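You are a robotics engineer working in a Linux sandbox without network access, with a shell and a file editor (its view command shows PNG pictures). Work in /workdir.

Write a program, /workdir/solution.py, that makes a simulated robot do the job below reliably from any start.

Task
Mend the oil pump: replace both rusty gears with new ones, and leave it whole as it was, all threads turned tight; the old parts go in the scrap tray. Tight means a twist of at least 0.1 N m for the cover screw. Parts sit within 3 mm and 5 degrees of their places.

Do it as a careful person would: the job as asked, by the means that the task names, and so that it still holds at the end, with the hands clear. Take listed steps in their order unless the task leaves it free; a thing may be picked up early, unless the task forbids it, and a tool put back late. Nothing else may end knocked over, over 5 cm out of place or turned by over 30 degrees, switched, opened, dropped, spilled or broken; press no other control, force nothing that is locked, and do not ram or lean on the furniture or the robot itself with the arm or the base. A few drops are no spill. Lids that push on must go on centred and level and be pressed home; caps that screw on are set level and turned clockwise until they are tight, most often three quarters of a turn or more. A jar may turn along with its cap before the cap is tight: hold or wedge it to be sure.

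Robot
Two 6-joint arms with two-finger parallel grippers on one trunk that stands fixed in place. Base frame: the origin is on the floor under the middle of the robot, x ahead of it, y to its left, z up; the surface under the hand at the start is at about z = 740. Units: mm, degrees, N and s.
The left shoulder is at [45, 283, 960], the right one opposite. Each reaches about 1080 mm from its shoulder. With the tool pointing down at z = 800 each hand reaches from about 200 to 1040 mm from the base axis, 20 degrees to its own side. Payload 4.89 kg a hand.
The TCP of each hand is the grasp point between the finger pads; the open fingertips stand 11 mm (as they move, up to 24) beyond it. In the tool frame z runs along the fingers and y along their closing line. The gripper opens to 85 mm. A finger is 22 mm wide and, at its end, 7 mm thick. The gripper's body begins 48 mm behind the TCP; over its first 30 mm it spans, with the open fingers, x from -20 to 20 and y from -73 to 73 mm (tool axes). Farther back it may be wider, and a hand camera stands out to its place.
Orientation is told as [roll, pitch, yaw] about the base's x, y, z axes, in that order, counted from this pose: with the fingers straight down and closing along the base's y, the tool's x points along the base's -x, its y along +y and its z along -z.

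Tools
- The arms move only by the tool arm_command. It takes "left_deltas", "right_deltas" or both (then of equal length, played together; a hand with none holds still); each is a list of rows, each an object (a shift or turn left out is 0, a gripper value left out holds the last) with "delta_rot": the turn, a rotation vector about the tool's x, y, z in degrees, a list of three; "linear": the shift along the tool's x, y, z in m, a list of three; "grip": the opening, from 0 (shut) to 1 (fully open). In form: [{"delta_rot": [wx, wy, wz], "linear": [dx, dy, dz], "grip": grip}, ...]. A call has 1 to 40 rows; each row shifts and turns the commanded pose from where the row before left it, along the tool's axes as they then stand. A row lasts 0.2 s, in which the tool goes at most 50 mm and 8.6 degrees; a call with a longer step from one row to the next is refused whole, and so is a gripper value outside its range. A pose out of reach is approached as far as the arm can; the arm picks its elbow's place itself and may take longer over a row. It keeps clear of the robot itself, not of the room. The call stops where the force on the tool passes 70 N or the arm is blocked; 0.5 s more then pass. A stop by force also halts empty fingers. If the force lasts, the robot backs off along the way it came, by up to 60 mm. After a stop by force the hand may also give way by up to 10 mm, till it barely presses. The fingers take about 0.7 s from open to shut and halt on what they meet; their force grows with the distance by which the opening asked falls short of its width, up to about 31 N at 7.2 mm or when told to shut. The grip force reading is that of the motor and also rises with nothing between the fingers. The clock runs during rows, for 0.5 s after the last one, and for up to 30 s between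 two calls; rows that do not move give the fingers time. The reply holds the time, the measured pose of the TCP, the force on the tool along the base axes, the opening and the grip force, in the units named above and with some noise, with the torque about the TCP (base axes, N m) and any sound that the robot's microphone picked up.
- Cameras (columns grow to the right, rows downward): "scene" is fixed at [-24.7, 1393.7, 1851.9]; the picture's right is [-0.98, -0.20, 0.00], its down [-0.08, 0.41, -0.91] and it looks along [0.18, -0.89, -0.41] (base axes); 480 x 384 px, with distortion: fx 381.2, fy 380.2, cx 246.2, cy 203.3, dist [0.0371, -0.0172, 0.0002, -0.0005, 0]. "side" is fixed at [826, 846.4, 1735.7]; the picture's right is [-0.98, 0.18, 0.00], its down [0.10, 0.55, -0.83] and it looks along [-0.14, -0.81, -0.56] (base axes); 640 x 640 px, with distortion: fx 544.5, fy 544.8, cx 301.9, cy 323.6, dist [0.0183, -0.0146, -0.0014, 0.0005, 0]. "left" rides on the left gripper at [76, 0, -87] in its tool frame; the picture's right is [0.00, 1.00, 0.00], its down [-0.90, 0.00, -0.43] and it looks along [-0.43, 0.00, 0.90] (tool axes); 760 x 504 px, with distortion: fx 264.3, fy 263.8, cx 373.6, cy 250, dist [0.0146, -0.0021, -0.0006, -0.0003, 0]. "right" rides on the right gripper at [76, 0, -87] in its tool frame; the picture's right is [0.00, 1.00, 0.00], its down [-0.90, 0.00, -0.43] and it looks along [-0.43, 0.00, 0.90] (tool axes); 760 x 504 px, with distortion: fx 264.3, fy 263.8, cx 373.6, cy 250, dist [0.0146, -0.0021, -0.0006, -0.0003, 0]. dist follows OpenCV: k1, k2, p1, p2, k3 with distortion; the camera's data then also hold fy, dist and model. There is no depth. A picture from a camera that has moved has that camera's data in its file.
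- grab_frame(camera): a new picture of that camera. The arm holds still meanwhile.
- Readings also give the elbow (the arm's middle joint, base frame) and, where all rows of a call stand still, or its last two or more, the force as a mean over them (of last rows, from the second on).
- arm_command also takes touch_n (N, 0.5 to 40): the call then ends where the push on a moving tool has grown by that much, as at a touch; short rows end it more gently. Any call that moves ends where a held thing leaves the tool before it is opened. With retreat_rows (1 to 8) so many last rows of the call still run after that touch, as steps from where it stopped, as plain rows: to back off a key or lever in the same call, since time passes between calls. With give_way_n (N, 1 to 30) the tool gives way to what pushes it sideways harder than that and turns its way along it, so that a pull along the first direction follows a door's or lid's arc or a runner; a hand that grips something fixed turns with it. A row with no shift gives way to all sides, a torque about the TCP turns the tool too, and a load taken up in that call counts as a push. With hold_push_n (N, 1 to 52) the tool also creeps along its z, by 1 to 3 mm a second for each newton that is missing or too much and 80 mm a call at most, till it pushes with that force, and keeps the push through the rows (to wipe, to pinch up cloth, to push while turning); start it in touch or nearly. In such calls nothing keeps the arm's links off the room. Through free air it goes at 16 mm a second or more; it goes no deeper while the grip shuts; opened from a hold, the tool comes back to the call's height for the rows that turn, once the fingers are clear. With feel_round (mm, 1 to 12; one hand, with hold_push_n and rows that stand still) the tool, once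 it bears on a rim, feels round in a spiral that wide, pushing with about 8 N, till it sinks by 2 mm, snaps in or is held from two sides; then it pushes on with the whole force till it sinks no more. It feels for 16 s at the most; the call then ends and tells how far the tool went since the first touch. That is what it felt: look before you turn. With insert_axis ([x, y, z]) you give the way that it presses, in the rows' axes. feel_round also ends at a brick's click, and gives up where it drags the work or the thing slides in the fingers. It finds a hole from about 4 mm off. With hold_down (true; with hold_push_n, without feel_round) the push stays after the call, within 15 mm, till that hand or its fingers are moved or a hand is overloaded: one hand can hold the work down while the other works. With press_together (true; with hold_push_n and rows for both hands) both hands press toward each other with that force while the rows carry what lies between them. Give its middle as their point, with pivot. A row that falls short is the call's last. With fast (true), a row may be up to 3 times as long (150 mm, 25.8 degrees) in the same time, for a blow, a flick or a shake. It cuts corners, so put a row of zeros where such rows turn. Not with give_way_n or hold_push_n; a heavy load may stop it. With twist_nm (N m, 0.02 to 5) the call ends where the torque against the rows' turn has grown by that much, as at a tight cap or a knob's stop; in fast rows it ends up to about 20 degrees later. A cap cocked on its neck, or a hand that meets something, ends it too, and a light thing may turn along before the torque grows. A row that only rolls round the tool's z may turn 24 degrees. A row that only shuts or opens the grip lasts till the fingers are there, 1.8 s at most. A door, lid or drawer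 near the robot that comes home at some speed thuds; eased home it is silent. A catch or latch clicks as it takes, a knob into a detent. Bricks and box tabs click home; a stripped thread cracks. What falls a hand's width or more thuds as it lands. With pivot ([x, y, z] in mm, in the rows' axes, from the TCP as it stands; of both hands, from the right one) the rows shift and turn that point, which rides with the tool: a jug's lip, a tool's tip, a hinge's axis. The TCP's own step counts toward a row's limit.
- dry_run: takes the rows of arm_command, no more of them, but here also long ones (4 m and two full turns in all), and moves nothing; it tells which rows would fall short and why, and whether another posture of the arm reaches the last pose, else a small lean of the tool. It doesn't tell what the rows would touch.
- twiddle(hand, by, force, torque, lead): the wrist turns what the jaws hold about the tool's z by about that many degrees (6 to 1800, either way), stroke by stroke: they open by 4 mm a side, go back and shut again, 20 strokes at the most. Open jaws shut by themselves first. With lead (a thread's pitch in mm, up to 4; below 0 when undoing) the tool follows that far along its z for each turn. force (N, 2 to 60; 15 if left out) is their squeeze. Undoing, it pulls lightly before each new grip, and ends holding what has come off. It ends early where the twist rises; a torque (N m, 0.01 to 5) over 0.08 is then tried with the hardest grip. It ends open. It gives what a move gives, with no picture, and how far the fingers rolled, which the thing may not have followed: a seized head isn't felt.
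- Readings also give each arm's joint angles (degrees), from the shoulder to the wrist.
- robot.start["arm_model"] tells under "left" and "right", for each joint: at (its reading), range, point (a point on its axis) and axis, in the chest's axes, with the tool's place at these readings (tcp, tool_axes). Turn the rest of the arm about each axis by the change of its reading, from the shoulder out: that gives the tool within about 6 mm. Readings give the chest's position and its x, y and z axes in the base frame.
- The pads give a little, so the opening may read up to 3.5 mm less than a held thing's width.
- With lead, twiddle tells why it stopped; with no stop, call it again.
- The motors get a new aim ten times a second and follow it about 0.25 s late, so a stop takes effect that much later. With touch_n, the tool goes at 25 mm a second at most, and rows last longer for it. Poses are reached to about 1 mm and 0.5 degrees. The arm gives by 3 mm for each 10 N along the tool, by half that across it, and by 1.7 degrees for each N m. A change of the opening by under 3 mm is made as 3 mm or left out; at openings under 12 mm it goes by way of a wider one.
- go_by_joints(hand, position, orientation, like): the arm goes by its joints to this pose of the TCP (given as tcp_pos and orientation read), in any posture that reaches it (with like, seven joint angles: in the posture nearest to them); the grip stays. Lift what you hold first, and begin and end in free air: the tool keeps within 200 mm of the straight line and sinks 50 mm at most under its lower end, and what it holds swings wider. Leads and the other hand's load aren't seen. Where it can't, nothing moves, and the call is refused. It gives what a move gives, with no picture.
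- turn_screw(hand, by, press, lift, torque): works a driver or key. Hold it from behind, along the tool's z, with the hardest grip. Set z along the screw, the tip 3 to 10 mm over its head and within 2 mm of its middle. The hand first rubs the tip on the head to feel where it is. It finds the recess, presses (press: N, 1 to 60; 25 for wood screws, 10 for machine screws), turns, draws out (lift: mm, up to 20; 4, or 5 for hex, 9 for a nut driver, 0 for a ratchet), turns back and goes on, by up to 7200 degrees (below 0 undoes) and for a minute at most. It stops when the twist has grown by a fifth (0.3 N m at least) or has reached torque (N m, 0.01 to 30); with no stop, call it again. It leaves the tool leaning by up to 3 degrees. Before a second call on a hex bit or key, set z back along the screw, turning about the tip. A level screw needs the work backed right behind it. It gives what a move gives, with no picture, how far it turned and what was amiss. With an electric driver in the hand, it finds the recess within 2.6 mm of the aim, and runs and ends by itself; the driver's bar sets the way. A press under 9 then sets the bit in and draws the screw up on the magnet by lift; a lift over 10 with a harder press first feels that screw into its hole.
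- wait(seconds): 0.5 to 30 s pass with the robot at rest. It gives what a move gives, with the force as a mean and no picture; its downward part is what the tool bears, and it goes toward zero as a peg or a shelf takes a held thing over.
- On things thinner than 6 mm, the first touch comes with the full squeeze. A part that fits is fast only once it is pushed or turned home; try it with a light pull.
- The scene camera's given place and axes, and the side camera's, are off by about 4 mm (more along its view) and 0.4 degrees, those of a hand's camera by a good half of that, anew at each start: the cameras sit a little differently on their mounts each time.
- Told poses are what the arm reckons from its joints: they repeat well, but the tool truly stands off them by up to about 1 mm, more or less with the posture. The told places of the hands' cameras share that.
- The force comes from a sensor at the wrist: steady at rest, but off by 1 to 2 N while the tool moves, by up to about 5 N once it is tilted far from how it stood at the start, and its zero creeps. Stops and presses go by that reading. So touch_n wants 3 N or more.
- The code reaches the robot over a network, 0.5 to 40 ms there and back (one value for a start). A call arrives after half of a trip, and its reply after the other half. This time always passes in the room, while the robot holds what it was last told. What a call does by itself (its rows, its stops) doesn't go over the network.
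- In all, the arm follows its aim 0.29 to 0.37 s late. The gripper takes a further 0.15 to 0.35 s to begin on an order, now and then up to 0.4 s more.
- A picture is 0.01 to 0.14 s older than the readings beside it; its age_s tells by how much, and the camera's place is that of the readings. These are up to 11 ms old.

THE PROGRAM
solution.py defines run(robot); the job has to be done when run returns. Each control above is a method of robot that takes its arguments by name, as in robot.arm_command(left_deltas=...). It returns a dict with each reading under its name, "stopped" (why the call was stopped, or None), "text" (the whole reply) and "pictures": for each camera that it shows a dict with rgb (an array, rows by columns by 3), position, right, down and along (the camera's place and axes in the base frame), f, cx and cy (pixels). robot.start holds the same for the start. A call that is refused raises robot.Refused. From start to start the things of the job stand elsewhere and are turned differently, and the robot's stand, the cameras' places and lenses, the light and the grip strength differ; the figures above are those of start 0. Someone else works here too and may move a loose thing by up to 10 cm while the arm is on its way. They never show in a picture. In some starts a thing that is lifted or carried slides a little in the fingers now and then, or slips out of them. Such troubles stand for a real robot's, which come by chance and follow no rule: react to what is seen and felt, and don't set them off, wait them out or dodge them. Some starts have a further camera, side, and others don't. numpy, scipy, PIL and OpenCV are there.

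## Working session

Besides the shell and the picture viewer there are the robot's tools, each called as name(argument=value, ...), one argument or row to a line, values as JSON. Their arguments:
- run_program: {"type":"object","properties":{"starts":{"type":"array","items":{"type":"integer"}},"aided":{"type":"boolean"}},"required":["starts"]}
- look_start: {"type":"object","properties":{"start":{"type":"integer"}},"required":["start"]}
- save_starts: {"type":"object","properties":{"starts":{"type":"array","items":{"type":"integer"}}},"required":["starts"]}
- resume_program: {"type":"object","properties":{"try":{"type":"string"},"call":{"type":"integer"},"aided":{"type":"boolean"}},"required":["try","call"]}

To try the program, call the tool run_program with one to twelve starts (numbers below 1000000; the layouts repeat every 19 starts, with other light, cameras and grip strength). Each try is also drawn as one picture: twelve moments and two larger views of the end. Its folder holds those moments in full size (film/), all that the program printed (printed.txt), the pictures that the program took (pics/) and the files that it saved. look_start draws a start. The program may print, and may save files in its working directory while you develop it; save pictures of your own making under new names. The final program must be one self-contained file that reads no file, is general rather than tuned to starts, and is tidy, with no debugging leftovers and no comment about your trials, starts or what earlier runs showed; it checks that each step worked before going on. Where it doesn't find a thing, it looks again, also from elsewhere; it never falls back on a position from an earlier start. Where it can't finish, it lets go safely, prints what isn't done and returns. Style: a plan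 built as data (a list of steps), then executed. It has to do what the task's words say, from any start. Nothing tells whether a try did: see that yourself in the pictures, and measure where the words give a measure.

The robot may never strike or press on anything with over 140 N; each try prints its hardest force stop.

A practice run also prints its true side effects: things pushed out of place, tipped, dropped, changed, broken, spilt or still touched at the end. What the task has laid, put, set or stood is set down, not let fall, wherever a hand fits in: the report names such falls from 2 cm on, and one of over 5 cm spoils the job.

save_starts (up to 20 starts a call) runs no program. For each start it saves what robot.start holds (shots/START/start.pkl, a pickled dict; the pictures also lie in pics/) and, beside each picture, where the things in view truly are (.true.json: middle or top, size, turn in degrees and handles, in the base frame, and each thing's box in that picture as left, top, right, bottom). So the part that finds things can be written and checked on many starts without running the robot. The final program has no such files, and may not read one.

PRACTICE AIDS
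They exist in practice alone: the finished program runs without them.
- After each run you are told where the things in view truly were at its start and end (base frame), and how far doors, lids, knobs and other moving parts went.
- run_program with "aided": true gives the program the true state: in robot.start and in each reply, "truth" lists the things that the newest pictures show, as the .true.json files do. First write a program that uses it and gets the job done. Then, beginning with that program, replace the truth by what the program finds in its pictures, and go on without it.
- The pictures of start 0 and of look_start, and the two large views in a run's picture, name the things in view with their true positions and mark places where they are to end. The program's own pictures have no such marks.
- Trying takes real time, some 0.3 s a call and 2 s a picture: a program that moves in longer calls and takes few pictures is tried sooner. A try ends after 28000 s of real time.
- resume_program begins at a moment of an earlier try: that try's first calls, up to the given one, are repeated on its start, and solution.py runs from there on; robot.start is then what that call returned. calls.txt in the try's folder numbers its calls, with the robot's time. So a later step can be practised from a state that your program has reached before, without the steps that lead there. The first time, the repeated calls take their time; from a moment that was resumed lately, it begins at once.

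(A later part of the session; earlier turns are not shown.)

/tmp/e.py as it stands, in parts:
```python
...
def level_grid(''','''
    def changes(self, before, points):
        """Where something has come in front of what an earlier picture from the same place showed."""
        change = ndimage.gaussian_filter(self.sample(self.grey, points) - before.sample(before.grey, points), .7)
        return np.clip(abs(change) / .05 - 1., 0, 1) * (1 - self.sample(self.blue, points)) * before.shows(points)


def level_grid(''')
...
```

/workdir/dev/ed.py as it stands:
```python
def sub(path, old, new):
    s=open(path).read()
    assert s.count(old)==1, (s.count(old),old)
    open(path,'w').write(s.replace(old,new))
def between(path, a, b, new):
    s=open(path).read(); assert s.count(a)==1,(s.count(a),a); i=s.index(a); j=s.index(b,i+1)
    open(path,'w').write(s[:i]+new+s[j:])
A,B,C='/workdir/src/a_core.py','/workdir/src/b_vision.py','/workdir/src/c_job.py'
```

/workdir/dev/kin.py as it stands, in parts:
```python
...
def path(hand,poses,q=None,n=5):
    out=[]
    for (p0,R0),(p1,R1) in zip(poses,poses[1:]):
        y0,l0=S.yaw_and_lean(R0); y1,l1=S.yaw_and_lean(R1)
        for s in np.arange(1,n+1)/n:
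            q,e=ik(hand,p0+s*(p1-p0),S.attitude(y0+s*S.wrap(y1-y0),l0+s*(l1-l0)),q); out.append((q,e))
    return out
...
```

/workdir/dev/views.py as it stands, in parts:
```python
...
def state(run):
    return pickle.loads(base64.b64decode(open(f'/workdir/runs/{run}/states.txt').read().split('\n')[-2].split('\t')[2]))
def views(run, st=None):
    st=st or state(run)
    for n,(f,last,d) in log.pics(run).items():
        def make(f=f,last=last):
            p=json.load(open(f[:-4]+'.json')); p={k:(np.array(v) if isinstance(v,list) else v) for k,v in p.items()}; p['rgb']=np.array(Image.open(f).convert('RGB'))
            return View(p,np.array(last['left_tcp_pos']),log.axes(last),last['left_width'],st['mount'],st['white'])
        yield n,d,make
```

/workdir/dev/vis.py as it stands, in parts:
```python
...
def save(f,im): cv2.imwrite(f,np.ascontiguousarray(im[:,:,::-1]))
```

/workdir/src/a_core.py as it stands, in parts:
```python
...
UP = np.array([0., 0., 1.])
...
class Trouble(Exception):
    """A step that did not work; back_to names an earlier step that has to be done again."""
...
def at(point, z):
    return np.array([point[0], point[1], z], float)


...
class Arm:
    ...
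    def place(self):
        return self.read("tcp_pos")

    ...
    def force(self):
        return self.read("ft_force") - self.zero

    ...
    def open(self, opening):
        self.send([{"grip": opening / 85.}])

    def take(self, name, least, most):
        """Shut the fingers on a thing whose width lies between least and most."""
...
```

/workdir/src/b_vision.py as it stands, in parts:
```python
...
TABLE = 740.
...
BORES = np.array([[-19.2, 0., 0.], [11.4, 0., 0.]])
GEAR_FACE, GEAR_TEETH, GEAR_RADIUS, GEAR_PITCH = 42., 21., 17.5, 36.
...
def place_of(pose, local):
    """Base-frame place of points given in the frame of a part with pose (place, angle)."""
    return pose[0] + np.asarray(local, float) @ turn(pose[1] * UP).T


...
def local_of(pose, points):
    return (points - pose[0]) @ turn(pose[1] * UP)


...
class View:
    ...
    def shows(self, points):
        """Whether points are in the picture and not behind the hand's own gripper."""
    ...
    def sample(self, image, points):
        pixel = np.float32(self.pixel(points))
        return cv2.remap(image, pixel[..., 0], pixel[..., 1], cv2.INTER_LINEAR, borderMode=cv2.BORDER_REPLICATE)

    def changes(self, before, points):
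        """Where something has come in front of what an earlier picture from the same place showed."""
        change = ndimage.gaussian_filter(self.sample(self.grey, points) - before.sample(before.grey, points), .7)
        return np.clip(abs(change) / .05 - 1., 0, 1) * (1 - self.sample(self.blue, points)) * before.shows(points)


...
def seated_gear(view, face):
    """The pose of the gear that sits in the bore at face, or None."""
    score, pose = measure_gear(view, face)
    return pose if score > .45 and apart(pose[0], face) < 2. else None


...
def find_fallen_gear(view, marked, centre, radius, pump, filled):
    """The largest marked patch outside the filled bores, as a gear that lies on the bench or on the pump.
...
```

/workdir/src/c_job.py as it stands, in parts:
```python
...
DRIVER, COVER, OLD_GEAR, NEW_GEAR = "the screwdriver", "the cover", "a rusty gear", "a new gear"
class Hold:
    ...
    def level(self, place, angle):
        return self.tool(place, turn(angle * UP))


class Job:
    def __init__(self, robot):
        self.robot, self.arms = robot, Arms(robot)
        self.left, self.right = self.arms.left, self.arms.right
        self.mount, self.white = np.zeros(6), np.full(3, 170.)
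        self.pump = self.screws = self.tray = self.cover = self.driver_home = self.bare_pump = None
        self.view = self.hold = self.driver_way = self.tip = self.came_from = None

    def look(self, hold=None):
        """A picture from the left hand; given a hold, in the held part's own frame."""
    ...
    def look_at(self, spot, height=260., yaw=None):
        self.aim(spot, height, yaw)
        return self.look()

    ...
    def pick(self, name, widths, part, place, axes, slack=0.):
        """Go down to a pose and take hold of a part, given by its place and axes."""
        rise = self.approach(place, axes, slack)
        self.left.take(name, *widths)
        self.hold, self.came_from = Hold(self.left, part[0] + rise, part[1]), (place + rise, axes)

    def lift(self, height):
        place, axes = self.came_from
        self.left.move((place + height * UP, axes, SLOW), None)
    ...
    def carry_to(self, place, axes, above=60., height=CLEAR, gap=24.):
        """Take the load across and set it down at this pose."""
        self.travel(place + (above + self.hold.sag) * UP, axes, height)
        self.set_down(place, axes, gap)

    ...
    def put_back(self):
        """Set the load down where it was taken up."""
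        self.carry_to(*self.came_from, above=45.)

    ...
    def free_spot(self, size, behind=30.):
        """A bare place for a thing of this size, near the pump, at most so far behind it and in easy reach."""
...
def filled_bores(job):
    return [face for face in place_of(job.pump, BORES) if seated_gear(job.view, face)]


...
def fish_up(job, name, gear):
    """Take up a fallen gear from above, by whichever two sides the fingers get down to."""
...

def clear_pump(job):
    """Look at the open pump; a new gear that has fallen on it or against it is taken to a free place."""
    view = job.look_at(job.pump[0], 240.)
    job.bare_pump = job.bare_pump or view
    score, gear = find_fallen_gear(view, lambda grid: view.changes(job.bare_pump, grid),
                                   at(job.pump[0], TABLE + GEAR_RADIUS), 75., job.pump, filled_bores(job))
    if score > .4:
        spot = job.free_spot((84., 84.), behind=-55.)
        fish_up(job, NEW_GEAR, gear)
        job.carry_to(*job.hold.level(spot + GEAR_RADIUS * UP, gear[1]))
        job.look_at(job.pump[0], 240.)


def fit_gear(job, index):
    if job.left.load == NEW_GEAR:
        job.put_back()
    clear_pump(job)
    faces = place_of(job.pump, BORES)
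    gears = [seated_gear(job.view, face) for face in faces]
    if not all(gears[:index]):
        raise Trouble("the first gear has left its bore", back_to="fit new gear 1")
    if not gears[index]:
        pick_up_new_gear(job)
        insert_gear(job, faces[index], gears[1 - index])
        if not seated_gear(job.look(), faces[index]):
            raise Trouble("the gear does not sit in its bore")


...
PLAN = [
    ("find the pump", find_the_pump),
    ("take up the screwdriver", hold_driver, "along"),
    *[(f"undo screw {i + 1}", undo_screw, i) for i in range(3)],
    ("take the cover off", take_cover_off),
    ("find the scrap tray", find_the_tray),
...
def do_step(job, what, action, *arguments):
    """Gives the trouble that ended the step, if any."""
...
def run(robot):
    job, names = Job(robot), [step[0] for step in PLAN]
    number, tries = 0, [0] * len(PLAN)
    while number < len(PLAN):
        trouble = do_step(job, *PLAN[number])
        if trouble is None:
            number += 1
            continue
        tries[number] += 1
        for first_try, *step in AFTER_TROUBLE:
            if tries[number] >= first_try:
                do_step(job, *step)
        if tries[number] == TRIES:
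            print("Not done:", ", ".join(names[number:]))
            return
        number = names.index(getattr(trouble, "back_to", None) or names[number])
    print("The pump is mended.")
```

View /tmp/m.png

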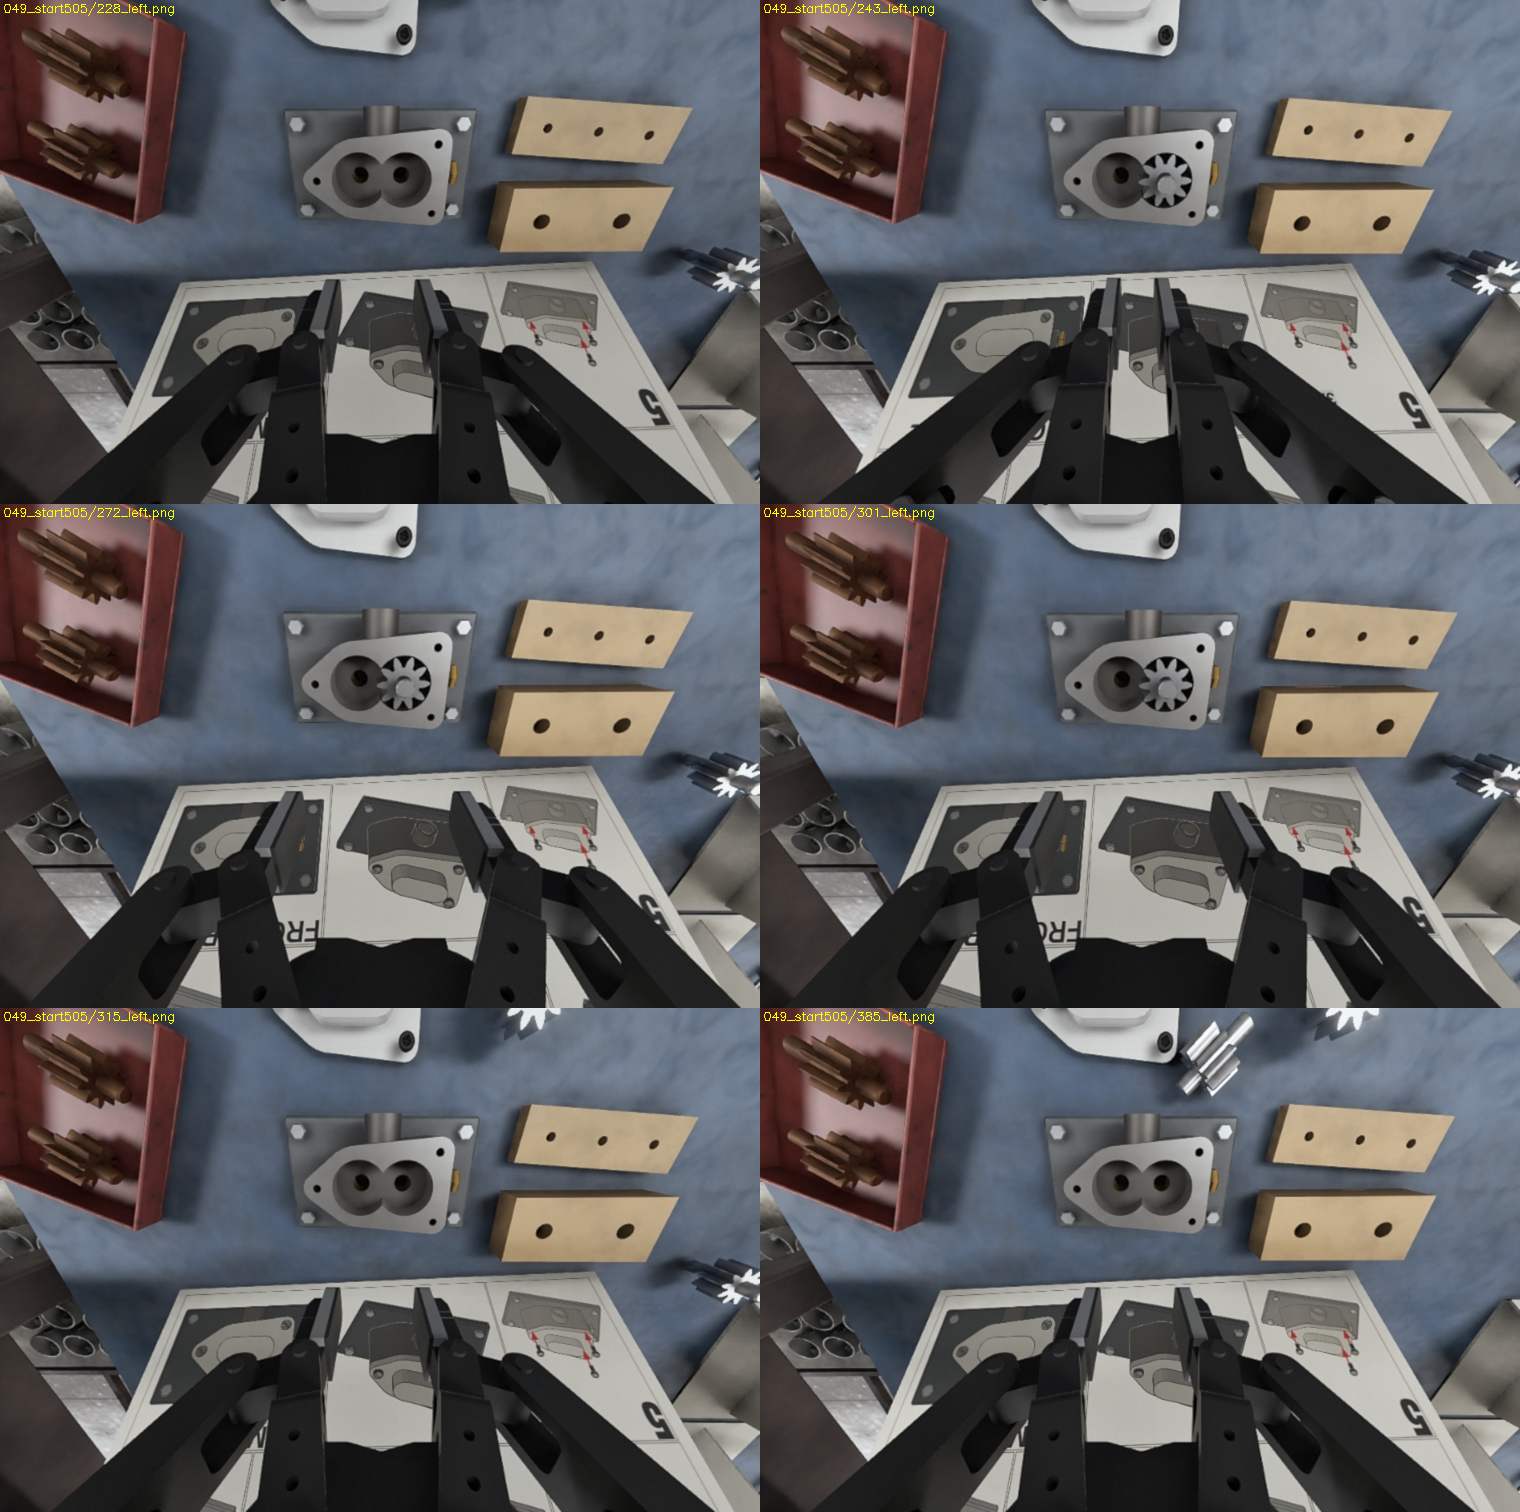

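```bash
cd /workdir; cat dev/views.py; python3 dev/log.py 049_start505 186 204 | cut -c1-220; grep -n find_fallen runs/049_start505/notes.txt
```

```text
import sys,glob,json,pickle,base64,numpy as np
sys.path.insert(0,'/workdir/dev')
from PIL import Image
import log
exec('\n'.join(open(f).read() for f in sorted(glob.glob('/workdir/src/[a-z]_*.py'))))
def state(run):
    return pickle.loads(base64.b64decode(open(f'/workdir/runs/{run}/states.txt').read().split('\n')[-2].split('\t')[2]))
def views(run, st=None):
    st=st or state(run)
    for n,(f,last,d) in log.pics(run).items():
        def make(f=f,last=last):
            p=json.load(open(f[:-4]+'.json')); p={k:(np.array(v) if isinstance(v,list) else v) for k,v in p.items()}; p['rgb']=np.array(Image.open(f).convert('RGB'))
            return View(p,np.array(last['left_tcp_pos']),log.axes(last),last['left_width'],st['mount'],st['white'])
        yield n,d,make
186 533 aim>travel [ 789.8 -102.5  894.3] [  0  -1 -45] F [ 1.1 -0.8  0.5] w 35.9 5.5 
187    pic t_gear>clear_pump>look_at>look
      # measure_gear 0.00 None
      # measure_gear 0.00 None
      # find_fallen_gear 0.0 (([753.62, -67.3 , 815.5 ]), (-5.102730886923322))
      # measure_gear 0.00 None
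      # measure_gear 0.00 None
188 534 aim>travel [835.1   7.6 912.8] [  0   0 -45] F [ 1.  -1.   0.8] w 35.9 5.5 
189    pic ek>seek>sightings>look_at>look
      # measure_gear 0.81539345 (([718.23, 66.23, 782. ]), np.float32(14.458316))
190 538 hover>travel [712.4  65.7 860.2] [   0   30 -176] F [-1.  -0.6  1.8] w 40.2 5.5 
191    pic ick_up_new_gear>seek>seek>look
      # measure_gear 0.725031 (([719.23, 66.23, 782. ]), np.float32(14.100276))
192 541 pick_up_new_gear>pick>approach [714.2  65.5 808.9] [   0   30 -176] F [-0.4 -1.9  1.3] w 40.2 5.5 new[-16.2  -0.1  37.9]y-166t0 
193 542 it_gear>pick_up_new_gear>pick>take [714.2  65.5 809.3] [   0   30 -176] F [-1.1 -0.5  3.2] w 11.7 5.5 new[-16.4  -0.1  38.2]y-166t1 
194 544 pick_up_new_gear>lift [713.8  66.3 859. ] [   0   30 -176] F [-1.6 -0.5 -0.4] w 11.7 5.5 new[-16.8  -0.4  37.7]y-166t1 
195 547 insert_gear>travel [771.4 -63.4 875.2] [   0   30 -145] F [-0.8 -1.3 -0.7] w 11.7 5.5 new[-16.2  -0.8  38.2]y-135t1 
196 548 fit_gear>insert_gear [770.8 -63.3 876.2] [   0   30 -145] F [-0.5 -1.4 -0.3] w 11.7 5.5 new[-16.6  -0.9  38. ]y-135t1 
197 549 fit_gear>insert_gear>open [770.8 -63.3 876.2] [   0   30 -145] F [-0.5 -1.1  1. ] w 16.0 5.5 
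198 550 fit_gear>insert_gear [770.8 -63.3 876.1] [   0   30 -145] F [-0.6 -0.8  0.9] w 16.0 5.5 
      # TROUBLE fit 0 dropped
199 552 _fit>raise_left_hand [770.5 -63.1 912.1] [   0   30 -145] F [-0.3 -0.4  0.3] w 16.0 5.5 
200 554 aim>travel [ 789.9 -103.2  893.2] [  0   0 -45] F [ 0.5 -0.2  0.7] w 16.0 5.5 
201    pic t_gear>clear_pump>look_at>look
      # measure_gear 0.83181983 (([774.29, -59.86, 798. ]), np.float32(11.068754))
      # measure_gear 0.00 None
      # find_fallen_gear 0.53708243 (([770.21, -36.99, 815.5 ]), (2.9259891781091554))
202 556 aim>travel [835.4   8.1 912.4] [  0   0 -45] F [ 0.3 -1.1  0.6] w 16.0 5.5 
203    pic ar_pump>free_spot>look_at>look
204 559 aim>travel [ 664.8 -163.2  914. ] [  0   0 -45] F [1.5 0.2 0.6] w 16.0 5.5 
3:187 find_fallen_gear 0.0 (array([753.62, -67.3 , 815.5 ]), np.float64(-5.102730886923322))
11:201 find_fallen_gear 0.53708243 (array([770.21, -36.99, 815.5 ]), np.float64(2.9259891781091554))
15:228 find_fallen_gear 0.5385044 (array([770.81, -36.04, 815.5 ]), np.float64(2.5007757408483453))
19:256 find_fallen_gear 0.3845725 (array([770.26, -35.36, 815.5 ]), np.float64(8.636034784677674))
24:269 find_fallen_gear 0.32462633 (array([700.29, -12.2 , 757.5 ]), np.float64(44.23271276731496))
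32:283 find_fallen_gear 0.8730908 (array([770.39, -39.3 , 815.5 ]), np.float64(-3.1371201996842997))
41:336 find_fallen_gear 0.67169744 (array([770.16, -36.61, 815.5 ]), np.float64(-10.588083376400636))
45:363 find_fallen_gear 0.118197985 (array([730.68,  -2.4 , 757.5 ]), np.float64(2.158703534169338))
53:377 find_fallen_gear 0.98942214 (array([775.69, -54.84, 815.5 ]), np.float64(40.59632519704215))
69:469 find_fallen_gear 0.18025073 (array([754.5 , -72.77, 815.5 ]), np.float64(-61.237964574682756))
86:538 find_fallen_gear 0.16014948 (array([704.99, -12.31, 757.5 ]), np.float64(40.87313642233414))
91:551 find_fallen_gear 0.5835844 (array([771.25, -37.32, 815.5 ]), np.float64(-0.6119140662431447))
95:578 find_fallen_gear 0.17762469 (array([754.23, -72.98, 815.5 ]), np.float64(-62.464013912987696))
103:592 find_fallen_gear 0.81248933 (array([774.69, -58.43, 815.5 ]), np.float64(52.62771666842606))
120:691 find_fallen_gear 0.2858201 (array([770.66, -35.91, 815.5 ]), np.float64(2.7403606441737423))
128:705 find_fallen_gear 0.7038563 (array([753.63, -82.61, 815.5 ]), np.float64(-61.73295993281045))
144:811 find_fallen_gear 0.1707989 (array([754.69, -71.13, 815.5 ]), np.float64(-76.288409803417))
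152:825 find_fallen_gear 0.39162046 (array([700.98, -12.18, 757.5 ]), np.float64(40.46726881808697))
174:872 find_fallen_gear 0.36801478 (array([701.38, -12.31, 757.5 ]), np.float64(40.652174347402976))
196:919 find_fallen_gear 0.18679884 (array([753.97, -72.75, 815.5 ]), np.float64(-53.199819045689445))
```

```bash
cd /workdir; cat > dev/t_change.py <<'E'
import sys; sys.path.insert(0,'/workdir/dev')
from views import *
st=state('048_start505'); pump=st['pump']
V={n:m for n,d,m in views('049_start505',st)}
ns=[187,201,228,256,269,283,336,363,377,469,538,551,578,592,691,705,811,825]
v0=V[187]()
grid=level_grid(at(pump[0],TABLE+GEAR_RADIUS),95.,1.)
rows=[]
for n in ns:
    v=V[n]()
    a,b=v.sample(v.grey,grid),v0.sample(v0.grey,grid)
    d=ndimage.gaussian_filter(np.log((a+.08)/(b+.08)),.7)
    im=np.hstack([v.sample(v.rgb,grid),np.repeat(np.clip(128+200*d,0,255)[...,None],3,2)]).astype(np.uint8).copy()
    cv2.putText(im,str(n),(2,12),0,.45,(255,255,0))
    rows.append(im)
im=np.vstack([np.hstack(rows[i:i+3]) for i in range(0,18,3)])
Image.fromarray(im).resize((im.shape[1]*4//3,im.shape[0]*4//3)).save('/tmp/m.png')
E
python3 dev/t_change.py
```

```text
(no output)
```

View /tmp/m.png

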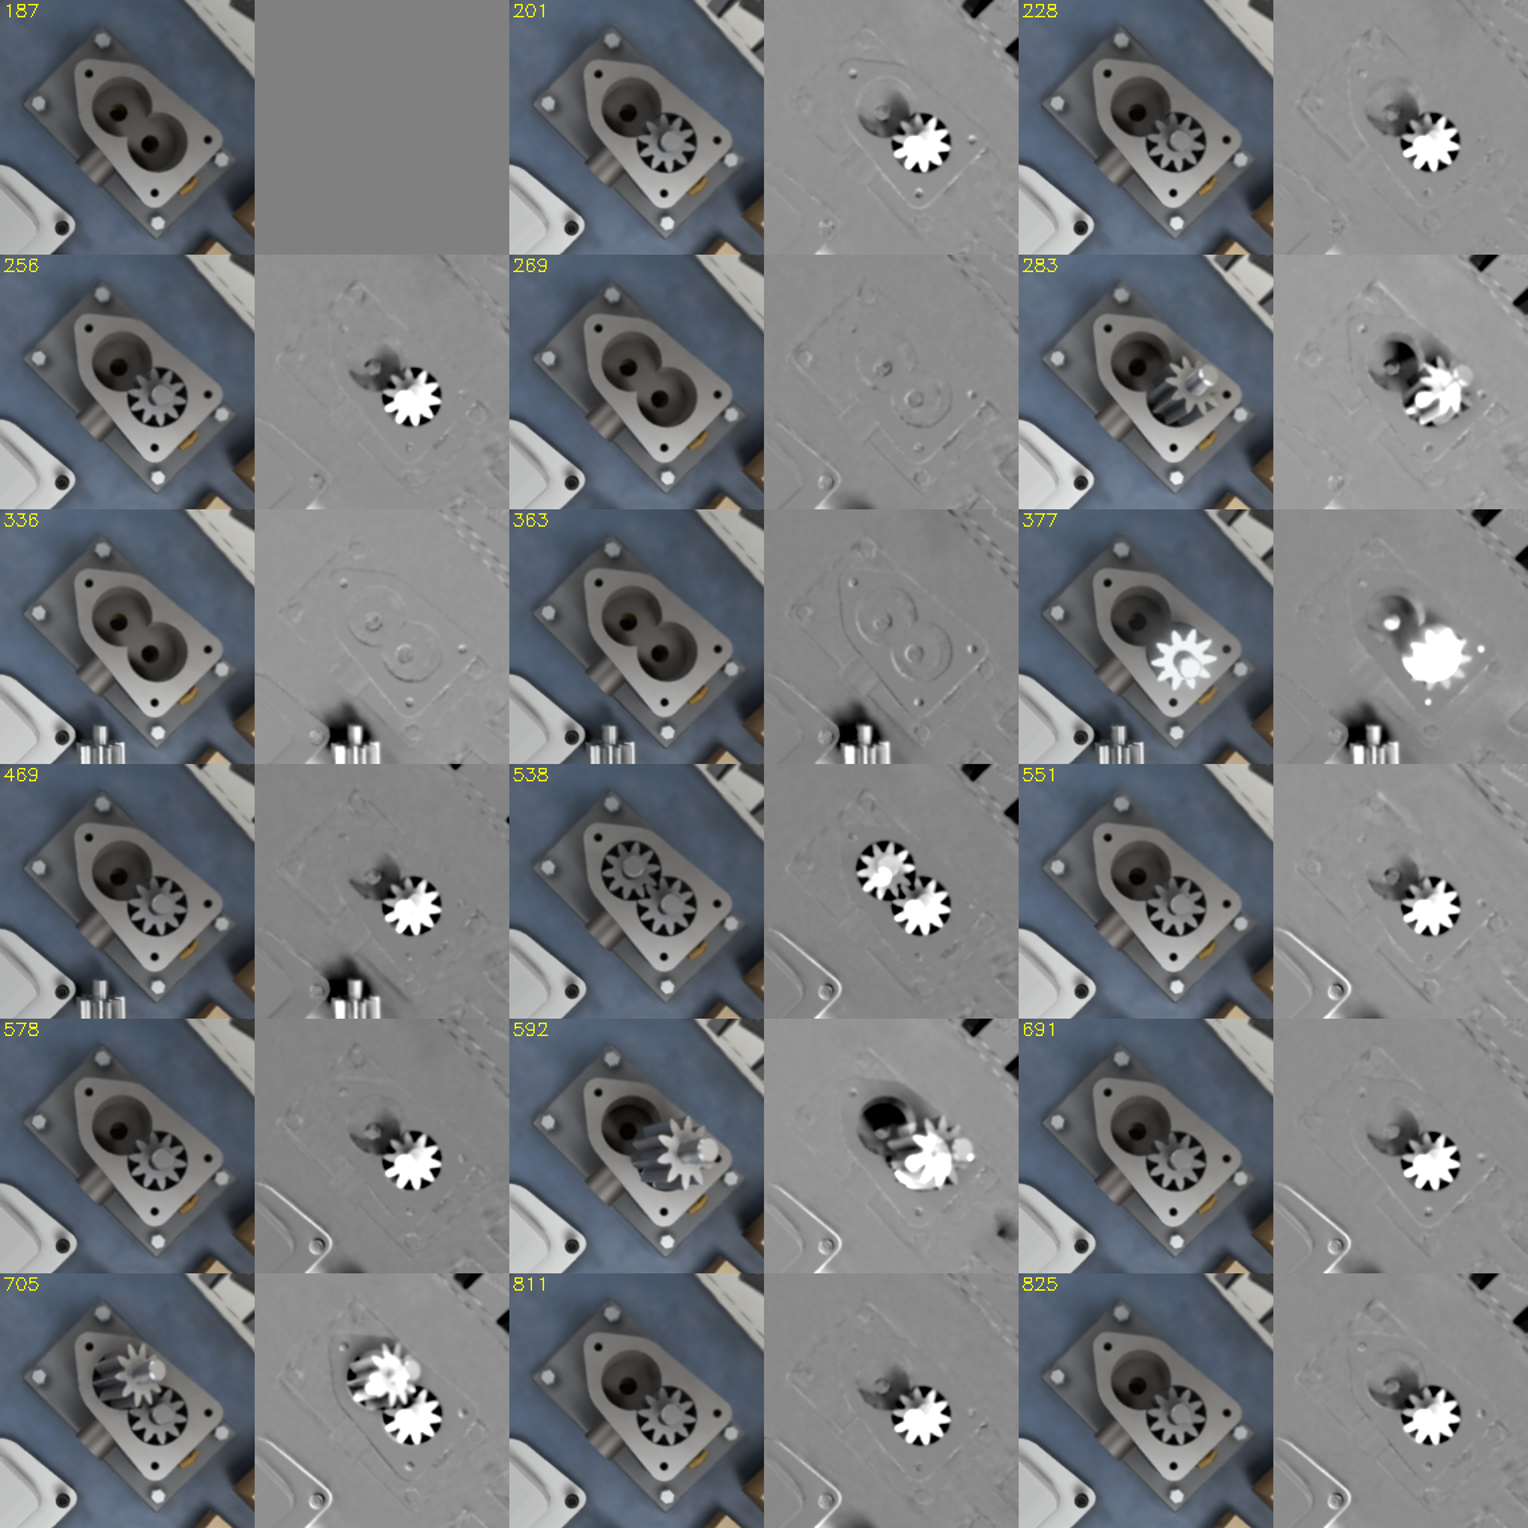

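```bash
cd /workdir; python3 dev/log.py 049_start505 204 226 | cut -c1-200; echo; python3 dev/log.py 049_start505 283 304 | cut -c1-200; echo;  python3 dev/log.py 049_start505 705 730 | cut -c1-200
```

```text
204 559 aim>travel [ 664.8 -163.2  914. ] [  0   0 -45] F [1.5 0.2 0.6] w 16.0 5.5 
205    pic ar_pump>free_spot>look_at>look
206 562 aim>travel [961.4 171.4 915.8] [  5  -8 -45] F [ 0.  -1.3  0.5] w 16.0 5.5 
207    pic ar_pump>free_spot>look_at>look
208 565 aim>travel [710.2 -23.5 913.5] [  0   0 -45] F [ 1.2 -0.5  0.3] w 16.0 5.5 
209    pic ar_pump>free_spot>look_at>look
210 567 fish_up>travel [769.8 -36.7 888.4] [0 0 3] F [ 0.7 -1.   1.1] w 56.2 5.5 
211 571 fish_up>pick>approach [770.1 -37.2 823.8] [0 0 3] F [ 0.8 -1.7  0.7] w 56.2 5.5 new[ -2.8 -21.8  39.9]y-133t1 
212 573 clear_pump>fish_up>pick>take [770.2 -57.4 828.3] [-3 -1  2] F [ 11.9 -53.5   0.7] w 12.1 5.5 new[-3.2  0.5 43.4]y-134t2 
213 574 fish_up>lift [768.1 -58.  833.7] [-3  0  2] F [-0.7 -5.4  4.4] w 12.1 5.5 new[-5.8  1.3 48.7]y-132t2 stopped in row 3 (left hand): the force on the tool passed its limit at 76 N (the readings
214 576 fish_up>travel [770.8 -35.4 886.2] [  0   0 -87] F [ 0.7 -0.3  0. ] w 73.7 5.5 
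215 580 fish_up>pick>approach [769.6 -36.1 823.1] [  0   0 -87] F [0.8 0.3 0.5] w 73.7 5.5 new[-24.2   4.2  39.1]y-131t0 
216 581 clear_pump>fish_up>pick>take [769.6 -36.1 823.1] [  0   0 -87] F [0.9 0.3 0.3] w 0.0 5.5 new[-24.2   4.2  39.1]y-131t0 
217 583 fish_up>pick>take>open [769.6 -36.1 823. ] [  0   0 -87] F [0.8 0.2 0.3] w 74.1 5.5 new[-24.2   4.3  39. ]y-131t0 
218 586 fish_up>travel [769.6 -37.5 888.9] [   0    0 -132] F [ 0.8 -1.2  1. ] w 69.8 5.5 
219 589 fish_up>pick>approach [770.8 -35.7 823.3] [   0    0 -132] F [ 1.1 -0.6  1.9] w 69.8 5.5 new[-15.6  19.4  39.2]y-131t0 
220 591 clear_pump>fish_up>pick>take [770.5 -35.9 823.2] [   0    0 -132] F [ 0.8 -0.5  0.6] w 0.0 5.5 new[-15.6  18.8  39.1]y-130t0 
221 593 fish_up>pick>take>open [770.7 -36.  823.1] [   0    0 -132] F [ 0.7 -0.3  0.1] w 69.8 5.5 new[-15.1  19.4  39. ]y-133t0 
222 596 fish_up>travel [770.7 -36.8 889.1] [  0   0 -42] F [ 0.6 -0.6  0.2] w 69.8 5.5 
223 599 fish_up>pick>approach [770.9 -37.3 822.9] [  0   0 -42] F [ 1.  -0.5  0.5] w 69.8 5.5 new[-18.3 -13.9  38.9]y-133t0 
224 601 clear_pump>fish_up>pick>take [770.9 -37.4 822.9] [  0   0 -42] F [ 1.5 -0.8  0.7] w 0.0 5.5 new[-18.2 -13.9  38.9]y-133t0 
225 602 fish_up>pick>take>open [770.9 -37.4 822.9] [  0   0 -42] F [ 1.9 -0.7  0.7] w 69.4 5.5 new[-18.2 -13.9  38.9]y-133t0 
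      # TROUBLE fit 0 a new gear could not be taken up
226 605 _fit>raise_left_hand [770.  -37.2 912.2] [  0   0 -42] F [ 0.8 -1.   0.3] w 69.4 5.5 

283    pic t_gear>clear_pump>look_at>look
      # measure_gear 0.00 None
      # measure_gear 0.00 None
      # find_fallen_gear 0.8730908 (([770.39, -39.3 , 815.5 ]), (-3.1371201996842997))
284 708 aim>travel [835.7   8.7 913.2] [  0   0 -45] F [ 0.8 -0.9 -0.1] w 16.0 5.5 
285    pic ar_pump>free_spot>look_at>look
286 711 aim>travel [ 665.  -163.   911.8] [  0   0 -45] F [ 1.1 -0.5  0.6] w 16.0 5.5 
287    pic ar_pump>free_spot>look_at>look
288 714 aim>travel [960.6 172.  917. ] [  5  -8 -45] F [-0.6 -1.1  1.5] w 16.0 5.5 
289    pic ar_pump>free_spot>look_at>look
290 717 aim>travel [710.9 -24.2 913.6] [  0   0 -45] F [ 1.4 -1.   0.3] w 16.0 5.5 
291    pic ar_pump>free_spot>look_at>look
292 720 fish_up>travel [770.6 -39.5 888.1] [ 0  0 -4] F [ 1.2 -1.5  1.1] w 56.2 5.5 
293 722 fish_up>pick>approach [771.1 -40.2 848.7] [ 0  0 -3] F [ 0.1 -0.8  2.1] w 56.2 5.5 new[ -5.9 -20.3  45.8]y-104t29 stopped in row 10 (left hand): the force on the tool changed by as much as was
294 725 fish_up>travel [770.1 -39.1 887.5] [  0   0 -93] F [ 1.3 -0.8  0.8] w 74.1 5.5 
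295 728 fish_up>pick>approach [770.6 -38.9 824. ] [  0   0 -93] F [ 1.6 -0.9  1.2] w 74.1 5.5 new[-21.9   5.6  22. ]y-105t33 
296 730 clear_pump>fish_up>pick>take [771.  -37.6 824.2] [  0   0 -93] F [0.9 2.5 1.9] w 12.9 5.5 new[-25.5   0.4  19.1]y-112t21 
297 732 fish_up>lift [769.6 -40.1 883.5] [  0   0 -93] F [ 1.9 -0.8 -0.1] w 12.9 5.5 new[-25.9  -0.2  18.6]y-112t20 
298 734 carry_to>travel [746.   76.3 876.2] [  0   0 -93] F [ 1.1 -1.5 -0.1] w 12.9 5.5 new[-26.4   0.4  19.1]y-112t21 
299 738 carry_to>set_down>approach [745.6  76.9 791.1] [  0   1 -93] F [ 0.9 -1.2 -0.3] w 12.9 5.5 new[-26.2  -0.1  18.7]y-112t21 
300 740 carry_to>set_down>lower [746.2  76.7 787.3] [  0   1 -93] F [ 1.  -0.9  0.5] w 12.9 5.5 new[-26.    0.3  19. ]y-112t21 stopped in row 5 (left hand): the force on the tool changed by as much as
301 741 clear_pump>carry_to>set_down>open [746.2  76.7 787.2] [  0   1 -93] F [ 0.9 -0.8  0.2] w 36.3 5.5 
302 743 carry_to>set_down [744.8  75.8 850.9] [  0   0 -93] F [ 0.8 -1.   0.5] w 36.3 5.5 
303 745 aim>travel [ 790.2 -102.6  893.3] [  0   0 -45] F [ 0.3 -0.8  0.4] w 36.3 5.5 
304    pic t_gear>clear_pump>look_at>look
      # measure_gear 0.00 None
      # measure_gear 0.00 None

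705    pic t_gear>clear_pump>look_at>look
      # measure_gear 0.60050285 (([774.54, -60.11, 798. ]), np.float32(8.358427))
      # measure_gear 0.00 None
      # find_fallen_gear 0.7038563 (([753.63, -82.61, 815.5 ]), (-61.73295993281045))
706 1485 aim>travel [836.2   7.8 912.6] [  0   0 -45] F [ 2.5 -2.9  0. ] w 16.0 5.5 
707    pic ar_pump>free_spot>look_at>look
708 1487 aim>travel [ 664.1 -162.2  913.3] [  0   0 -45] F [ 2.1 -1.6  0.9] w 16.0 5.5 
709    pic ar_pump>free_spot>look_at>look
710 1490 aim>travel [960.1 172.4 915.9] [  5  -9 -45] F [ 1.4 -2.4  1.2] w 16.0 5.5 
711    pic ar_pump>free_spot>look_at>look
712 1493 aim>travel [710.8 -24.3 912. ] [  0   0 -45] F [ 2.4 -1.9  0.2] w 16.0 5.5 
713    pic ar_pump>free_spot>look_at>look
714 1495 fish_up>travel [754.4 -82.5 888.8] [  0   0 -61] F [ 1.5 -1.2  1.5] w 56.2 5.5 
715 1499 fish_up>pick>approach [755.2 -82.4 831.8] [  1   0 -62] F [ 1.2 -1.6  1.3] w 56.2 5.5 new[ 2.  -0.7 29.8]y-114t33 new[10.6 27.6 48. ]y-172t0 stopped in row 13 (left hand): the force on the to
716 1500 pick>approach [754.2 -82.3 835. ] [  0   0 -62] F [ 1.9 -1.5  0.7] w 56.2 5.5 new[ 1.2  0.4 33. ]y-114t33 new[ 9.8 28.8 51.1]y-172t0 
717 1502 clear_pump>fish_up>pick>take [753.8 -83.4 840.2] [  0   0 -62] F [ 0.  -2.5  9.7] w 26.5 5.5 new[ 1.3  1.  37.2]y-119t21 
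718 1503 fish_up>lift [753.9 -82.3 874. ] [  0   0 -62] F [ 2.8 -1.3  0.4] w 8.6 5.5 stopped in row 4 (left hand): the held thing left the tool; the commanded pose is now the 
719 1505 fish_up>travel [754.  -82.6 888.3] [ 0  0 28] F [ 2.  -1.6  0.8] w 74.5 5.5 
720 1509 fish_up>pick>approach [753.7 -82.8 823.5] [ 0  0 28] F [ 2.4 -1.5  0.4] w 74.5 5.5 new[ 1.6  2.9 20.5]y-107t18 new[-29.5  10.   39.6]y-172t0 
721 1510 clear_pump>fish_up>pick>take [753.9 -82.2 824. ] [ 0  0 28] F [1.6 1.6 1.5] w 34.7 5.5 new[ 2.1  0.2 21. ]y-110t16 new[-29.1   9.5  40. ]y-172t0 
722 1512 fish_up>lift [753.  -82.9 883.4] [ 0  0 28] F [ 2.5 -1.6 -1.8] w 34.7 5.5 new[ 2.2  0.  20.4]y-110t16 
723 1515 carry_to>travel [745.9  75.  875.9] [ 0  0 28] F [ 2.  -1.6 -0.7] w 34.7 5.5 new[ 2.1  0.1 20.9]y-110t16 
724 1519 carry_to>set_down>approach [745.3  74.6 790.8] [ 0  0 28] F [ 1.7 -1.  -0.8] w 34.7 5.5 new[ 2.3  0.6 20.8]y-110t16 
725 1520 carry_to>set_down>lower [745.6  74.6 789. ] [ 0  0 28] F [ 1.5 -0.6  0.7] w 34.7 5.5 new[ 1.7  0.3 21. ]y-110t16 stopped in row 3 (left hand): the force on the tool changed by as much as was 
726 1522 clear_pump>carry_to>set_down>open [745.6  74.5 788.9] [ 0  0 28] F [ 1.4 -0.9  0.4] w 58.9 5.5 new[30.2 16.9 31.9]y-61t90 
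727 1523 carry_to>set_down [744.8  74.8 851. ] [ 0  0 28] F [ 1.9 -0.8 -0.5] w 58.9 5.5 
728 1526 aim>travel [ 790.  -103.   893.1] [  0   0 -45] F [ 2.  -1.5  0.3] w 58.9 5.5 
729    pic t_gear>clear_pump>look_at>look
      # measure_gear 0.83482754 (([774.54, -59.61, 798. ]), np.float32(8.004995))
      # measure_gear 0.00 None
730 1528 aim>travel [835.2   8.7 912.9] [  0   0 -45] F [ 1.6 -1.8 -0.5] w 58.9 5.5 
```

```bash
cd /workdir; cp -r src src_v7; cat > /tmp/e.py <<'E'
import sys; sys.path.insert(0,'/workdir/dev')
from ed import *
sub(B,'''        change = ndimage.gaussian_filter(self.sample(self.grey, points) - before.sample(before.grey, points), .7)
        return np.clip(abs(change) / .05 - 1., 0, 1) * (1 - self.sample(self.blue, points)) * before.shows(points)''',
'''        change = np.log(self.sample(self.grey, points) + .08) - np.log(before.sample(before.grey, points) + .08)
        change = ndimage.gaussian_filter(change - np.median(change), .7)
        return np.clip(abs(change) / .1 - 1., 0, 1) * (1 - self.sample(self.blue, points)) * before.shows(points)''')
E
python3 /tmp/e.py; cat > dev/t_change2.py <<'E'
import sys; sys.path.insert(0,'/workdir/dev')
from views import *
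st=state('048_start505'); pump=st['pump']
V={n:m for n,d,m in views('049_start505',st)}
ns=[187,201,228,256,269,283,336,363,377,469,538,551,578,592,691,705,811,825]
v0=V[187]()
for n in ns:
    v=V[n]()
    filled=[f for f in place_of(pump,BORES) if seated_gear(v,f)]
    s,g=find_fallen_gear(v,lambda grid:v.changes(v0,grid),at(pump[0],TABLE+GEAR_RADIUS),75.,pump,filled)
    print(n,len(filled),round(float(s),2),np.round(local_of(pump,g[0])),round(g[1]))
E
python3 dev/t_change2.py
```

```text
187 0 0.0 [  1. -10.  17.] -5
201 1 0.31 [ 6. -7. 17.] -43
228 1 0.29 [ 6. -7. 18.] -44
256 1 0.31 [ 6. -7. 18.] -41
269 0 0.08 [ -3. -10.  18.] 44
283 0 0.82 [-6. -0. 18.] 36
336 0 0.11 [-31. -70. -40.] 0
363 0 0.1 [-32. -69. -40.] -4
377 0 0.89 [-15.  -3.  18.] 45
469 1 0.29 [ 6. -7. 18.] -42
538 2 0.1 [ -6. -80. -40.] 46
551 1 0.31 [ 8. -7. 18.] -78
578 1 0.29 [ 6. -7. 18.] -38
592 0 0.83 [ 2. -0. 17.] 45
691 1 0.29 [ 7. -6. 18.] -42
705 1 0.74 [14.  1. 18.] -4
811 1 0.31 [ 6. -8. 17.] -41
825 1 0.29 [ 6. -7. 17.] -38
```

```bash
cd /workdir; for o in .08 .2 .35; do sed -i "s/points) + [.0-9]*) - np.log(before.sample(before.grey, points) + [.0-9]*)/points) + $o) - np.log(before.sample(before.grey, points) + $o)/" src/b_vision.py; echo $o; python3 dev/t_change2.py | awk '{printf "%s:%s ", $1,$3} END {print ""}'; done
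```

```text
.08
187:0.0 201:0.31 228:0.29 256:0.31 269:0.08 283:0.82 336:0.11 363:0.1 377:0.89 469:0.29 538:0.1 551:0.31 578:0.29 592:0.83 691:0.29 705:0.74 811:0.31 825:0.29 
.2
187:0.0 201:0.25 228:0.24 256:0.25 269:0.01 283:0.78 336:0.1 363:0.09 377:0.87 469:0.23 538:0.09 551:0.27 578:0.23 592:0.78 691:0.25 705:0.68 811:0.25 825:0.24 
.35
187:0.0 201:0.19 228:0.19 256:0.19 269:0.0 283:0.72 336:0.08 363:0.08 377:0.86 469:0.17 538:0.07 551:0.2 578:0.16 592:0.71 691:0.18 705:0.61 811:0.18 825:0.18 
```

```bash
cd /workdir; sed -i "s/points) + [.0-9]*) - np.log(before.sample(before.grey, points) + [.0-9]*)/points) + .3) - np.log(before.sample(before.grey, points) + .3)/" src/b_vision.py
cat > /tmp/e.py <<'E'
import sys; sys.path.insert(0,'/workdir/dev')
from ed import *
between(C,'def clear_pump(job):','    faces = place_of(job.pump, BORES)\n    gears =','''def clear_pump(job):
    """Take a new gear that has fallen on the open pump or against it to a free place."""
    view = job.look_at(job.pump[0], 240.)
    score, gear = find_fallen_gear(view, lambda grid: view.changes(job.bare_pump, grid),
                                   at(job.pump[0], TABLE + GEAR_RADIUS), 75., job.pump, filled_bores(job))
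    if score > .42:
        spot = job.free_spot((84., 84.), behind=-55.)
        fish_up(job, NEW_GEAR, gear)
        job.carry_to(*job.hold.level(spot + GEAR_RADIUS * UP, gear[1]))


def fit_gear(job, index):
    if job.left.load == NEW_GEAR:
        job.put_back()
    elif job.again and job.bare_pump:
        clear_pump(job)
    job.look_at(job.pump[0], 240.)
    job.bare_pump = job.bare_pump or job.view
''')
sub(C,'''        self.view = self.hold = self.driver_way = self.tip = self.came_from = None
''','''        self.view = self.hold = self.driver_way = self.tip = self.came_from = None
        self.again = False      # whether the present step has been tried before
''')
sub(C,'''        trouble = do_step(job, *PLAN[number])
''','''        job.again = tries[number] > 0
        trouble = do_step(job, *PLAN[number])
''')
sub(C,'''        self.left.take(name, *widths)
        self.hold,''','''        self.left.take(name, *widths)
        if np.hypot(*self.left.force[:2]) > 30.:
            self.left.open(min(self.left.width + 24., 85.))
            raise Trouble(f"{name} does not lie free")
        self.hold,''')
E
python3 /tmp/e.py; grep -n "def clear_pump" -A32 src/c_job.py; cat dev/build.py | head -150
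```

```text
719:def clear_pump(job):
720-    """Take a new gear that has fallen on the open pump or against it to a free place."""
721-    view = job.look_at(job.pump[0], 240.)
722-    score, gear = find_fallen_gear(view, lambda grid: view.changes(job.bare_pump, grid),
723-                                   at(job.pump[0], TABLE + GEAR_RADIUS), 75., job.pump, filled_bores(job))
724-    if score > .42:
725-        spot = job.free_spot((84., 84.), behind=-55.)
726-        fish_up(job, NEW_GEAR, gear)
727-        job.carry_to(*job.hold.level(spot + GEAR_RADIUS * UP, gear[1]))
728-
729-
730-def fit_gear(job, index):
731-    if job.left.load == NEW_GEAR:
732-        job.put_back()
733-    elif job.again and job.bare_pump:
734-        clear_pump(job)
735-    job.look_at(job.pump[0], 240.)
736-    job.bare_pump = job.bare_pump or job.view
737-    faces = place_of(job.pump, BORES)
738-    gears = [seated_gear(job.view, face) for face in faces]
739-    if not all(gears[:index]):
740-        raise Trouble("the first gear has left its bore", back_to="fit new gear 1")
741-    if not gears[index]:
742-        pick_up_new_gear(job)
743-        insert_gear(job, faces[index], gears[1 - index])
744-        if not seated_gear(job.look(), faces[index]):
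745-            raise Trouble("the gear does not sit in its bore")
746-
747-
748-def draw_back(job):
749-    arm = job.left
750-    arm.move((arm.over(arm.place, arm.axes, CLEAR + 100.), arm.axes))
751-
"""build.py [final] | [from RUN STEP] [to STEP]"""
import sys,glob
src='\n'.join(open(f).read().rstrip('\n')+'\n\n' for f in sorted(glob.glob('/workdir/src/[a-z]_*.py'))).rstrip('\n')+'\n'
a=sys.argv[1:]
if a!=['final']:
    first,state,frm,to=0,'','',''
    if 'from' in a:
        i=a.index('from'); run,frm=a[i+1],a[i+2]
        for l in open(f'/workdir/runs/{run}/states.txt'):
            n,w,s=l.rstrip('\n').split('\t')
            if w==frm or (n==frm and w not in ('part the hands','raise the left hand','loosen the hold on the screwdriver')): first,state,frm=int(n),s,w; break
        print('resume',run,'call',first)
    if 'to' in a: to=a[a.index('to')+1]
    watch=[w for w in ['find_pump','find_cap','calibrate','find_driver','find_tray','find_cover','find_tip','measure_gear','fit_outline','find_lying_gear','find_fallen_gear','count_scrap'] if '\ndef '+w+'(' in src]
    src+=f'\n_FIRST,_STATE,_FROM,_TO,_WATCH={first!r},{state!r},{frm!r},{to!r},{watch!r}\n'+open('/workdir/dev/hook.py').read()
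if 'exp' in a: src+='\n'+open(a[a.index('exp')+1]).read()
open('/workdir/solution.py','w').write(src)
compile(src,'solution.py','exec')

import ast,builtins,symtable
g={}; exec(src,g)
def walk(t):
    for x in t.get_symbols():
        if x.is_global() and x.is_referenced() and x.get_name() not in g and not hasattr(builtins,x.get_name()) and x.get_name()!='_spy': print('UNDEFINED',x.get_name(),'in',t.get_name())
        if t.get_type()=='function' and x.is_local() and x.is_assigned() and not x.is_referenced() and x.get_name()[0]!='_' and not any(x.get_name() in [y.get_name() for y in c.get_symbols()] for c in t.get_children()): print('unused',x.get_name(),'in',t.get_name())
    for c in t.get_children(): walk(c)
walk(symtable.symtable(src,'s','exec'))
T=ast.parse(src); attrs={n.attr for n in ast.walk(T) if isinstance(n,ast.Attribute) and isinstance(n.ctx,ast.Store)}|{n.name for n in ast.walk(T) if isinstance(n,ast.FunctionDef)}|set(dir(g['Arm']))|set(dir(g['Stroker']))
for n in ast.walk(T):
    if isinstance(n,ast.Attribute) and n.attr not in attrs and ast.unparse(n.value).split('.')[-1] in ('job','self','left','right','arm','stroker','hold','view'): print('ATTR?',ast.unparse(n),n.lineno)
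names=[n.id for n in ast.walk(T) if isinstance(n,ast.Name) and isinstance(n.ctx,ast.Load)]+[n.attr for n in ast.walk(T) if isinstance(n,ast.Attribute)]
for n in ast.walk(T):
    if isinstance(n,ast.FunctionDef) and n.name not in names and n.name[0]!='_' and n.name not in('run','note'): print('never used',n.name)
for k in g:
    if k.isupper() and k not in names: print('never used',k)
```

```bash
cd /workdir; cat dev/log.py | head -50; for r in runs/042_* runs/048_*; do r=$(basename $r); python3 dev/log.py $r 0 2000 | grep "pick>take " | sed 's/.*\(pick[a-z_>]*take\|[a-z_]*>pick>take\).*F \[\([^]]*\)\].*/\2/' | awk -v r=$r '{f=sqrt($1*$1+$2*$2); if(f>m)m=f} END {print r, m}'; done
```

```text
"""log.py RUN [n0 n1] : compact call log with the true in-hand poses"""
import sys,json,numpy as np
from scipy.spatial.transform import Rotation as Rot
np.set_printoptions(precision=1,suppress=True,linewidth=250)
def load(run): return [json.loads(l) for l in open(f'/workdir/runs/{run}/log.jsonl')]
def axes(d,h='left'): return Rot.from_euler('xyz',d[h+'_orientation'],degrees=True).as_matrix()@np.diag([-1.,1,-1])
def short(n): return {'stubby screwdriver':'drv','pump cover':'cov','cover screw':'scr','rusty gear':'old','new gear':'new'}.get(n,n)
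if __name__=='__main__':
    L=load(sys.argv[1]); a=[int(x) for x in sys.argv[2:4]] or [0,9999]; last=None
    notes={}
    try:
        for l in open(f'/workdir/runs/{sys.argv[1]}/notes.txt'):
            if l[0].isdigit(): k=int(l.split()[0]); notes.setdefault(k,[]).append(l.rstrip().split(' ',1)[1].replace('np.float64','').replace('array','').replace('  ',' '))
    except FileNotFoundError: pass
    for d in L:
        if 'left_tcp_pos' in d: last=d
        if not a[0]<=d['n']<=a[1]: continue
        w='>'.join(x.split(':')[0] for x in d['where'][-5:] if x.split(':')[0] not in ('send','push','move'))
        if 'left_tcp_pos' in d:
            p,R=np.array(d['left_tcp_pos']),axes(d)
            near=[f"{short(t[0])}{R.T@(t[1]-p)}y{t[2]:.0f}t{t[3]}" for t in d['truth'] if np.linalg.norm(t[1]-p)<60 and t[0]!='cover screw']
            print(d['n'],'%.0f'%d['t'],w[-34:],p,np.round(d['left_orientation']).astype(int),'F',np.array(d['left_ft_force']),'w',d['left_width'],d['right_width'],*near,(d.get('stopped') or '')[:90],*[t for t in d['text'] if any(k in t for k in ('leant','sound','heard','thud','click'))])
        else: print(d['n'],'   pic',w[-30:])
        for x in notes.get(d['n'],[]): print('      #',x)
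def pics(run):
    import glob
    fs=[f for f in sorted(glob.glob(f'/workdir/runs/{run}/pics/*.png'),key=lambda f:int(f.split('/')[-1].split('_')[0])) if not f.split('/')[-1].startswith('000')]
    L=load(run); out=[]; last=None
    g=[]
    for d in L:
        if 'left_tcp_pos' in d: last=d
        if d['call']=='grab_frame': g.append((d,last))
    fs=fs[-len(g):]
    return {d['n']:(f,last,d) for f,(d,last) in zip(fs,g)}
042_start500 1.62788
042_start501 1.30384
042_start502 1.2
042_start503 2.19317
042_start504 2.81603
042_start505 2.26716
042_start506 1.36015
042_start507 1.42127
042_start508 1.02956
042_start509 1.58114
042_start510 1.14018
042_start511 1.55242
048_start201 1.56205
048_start364 1.07703
048_start369 2.31948
048_start505 1.92354
048_start521 2.37697
048_start608 3.90512
048_start613 1.70294
048_start614 5.41295
```

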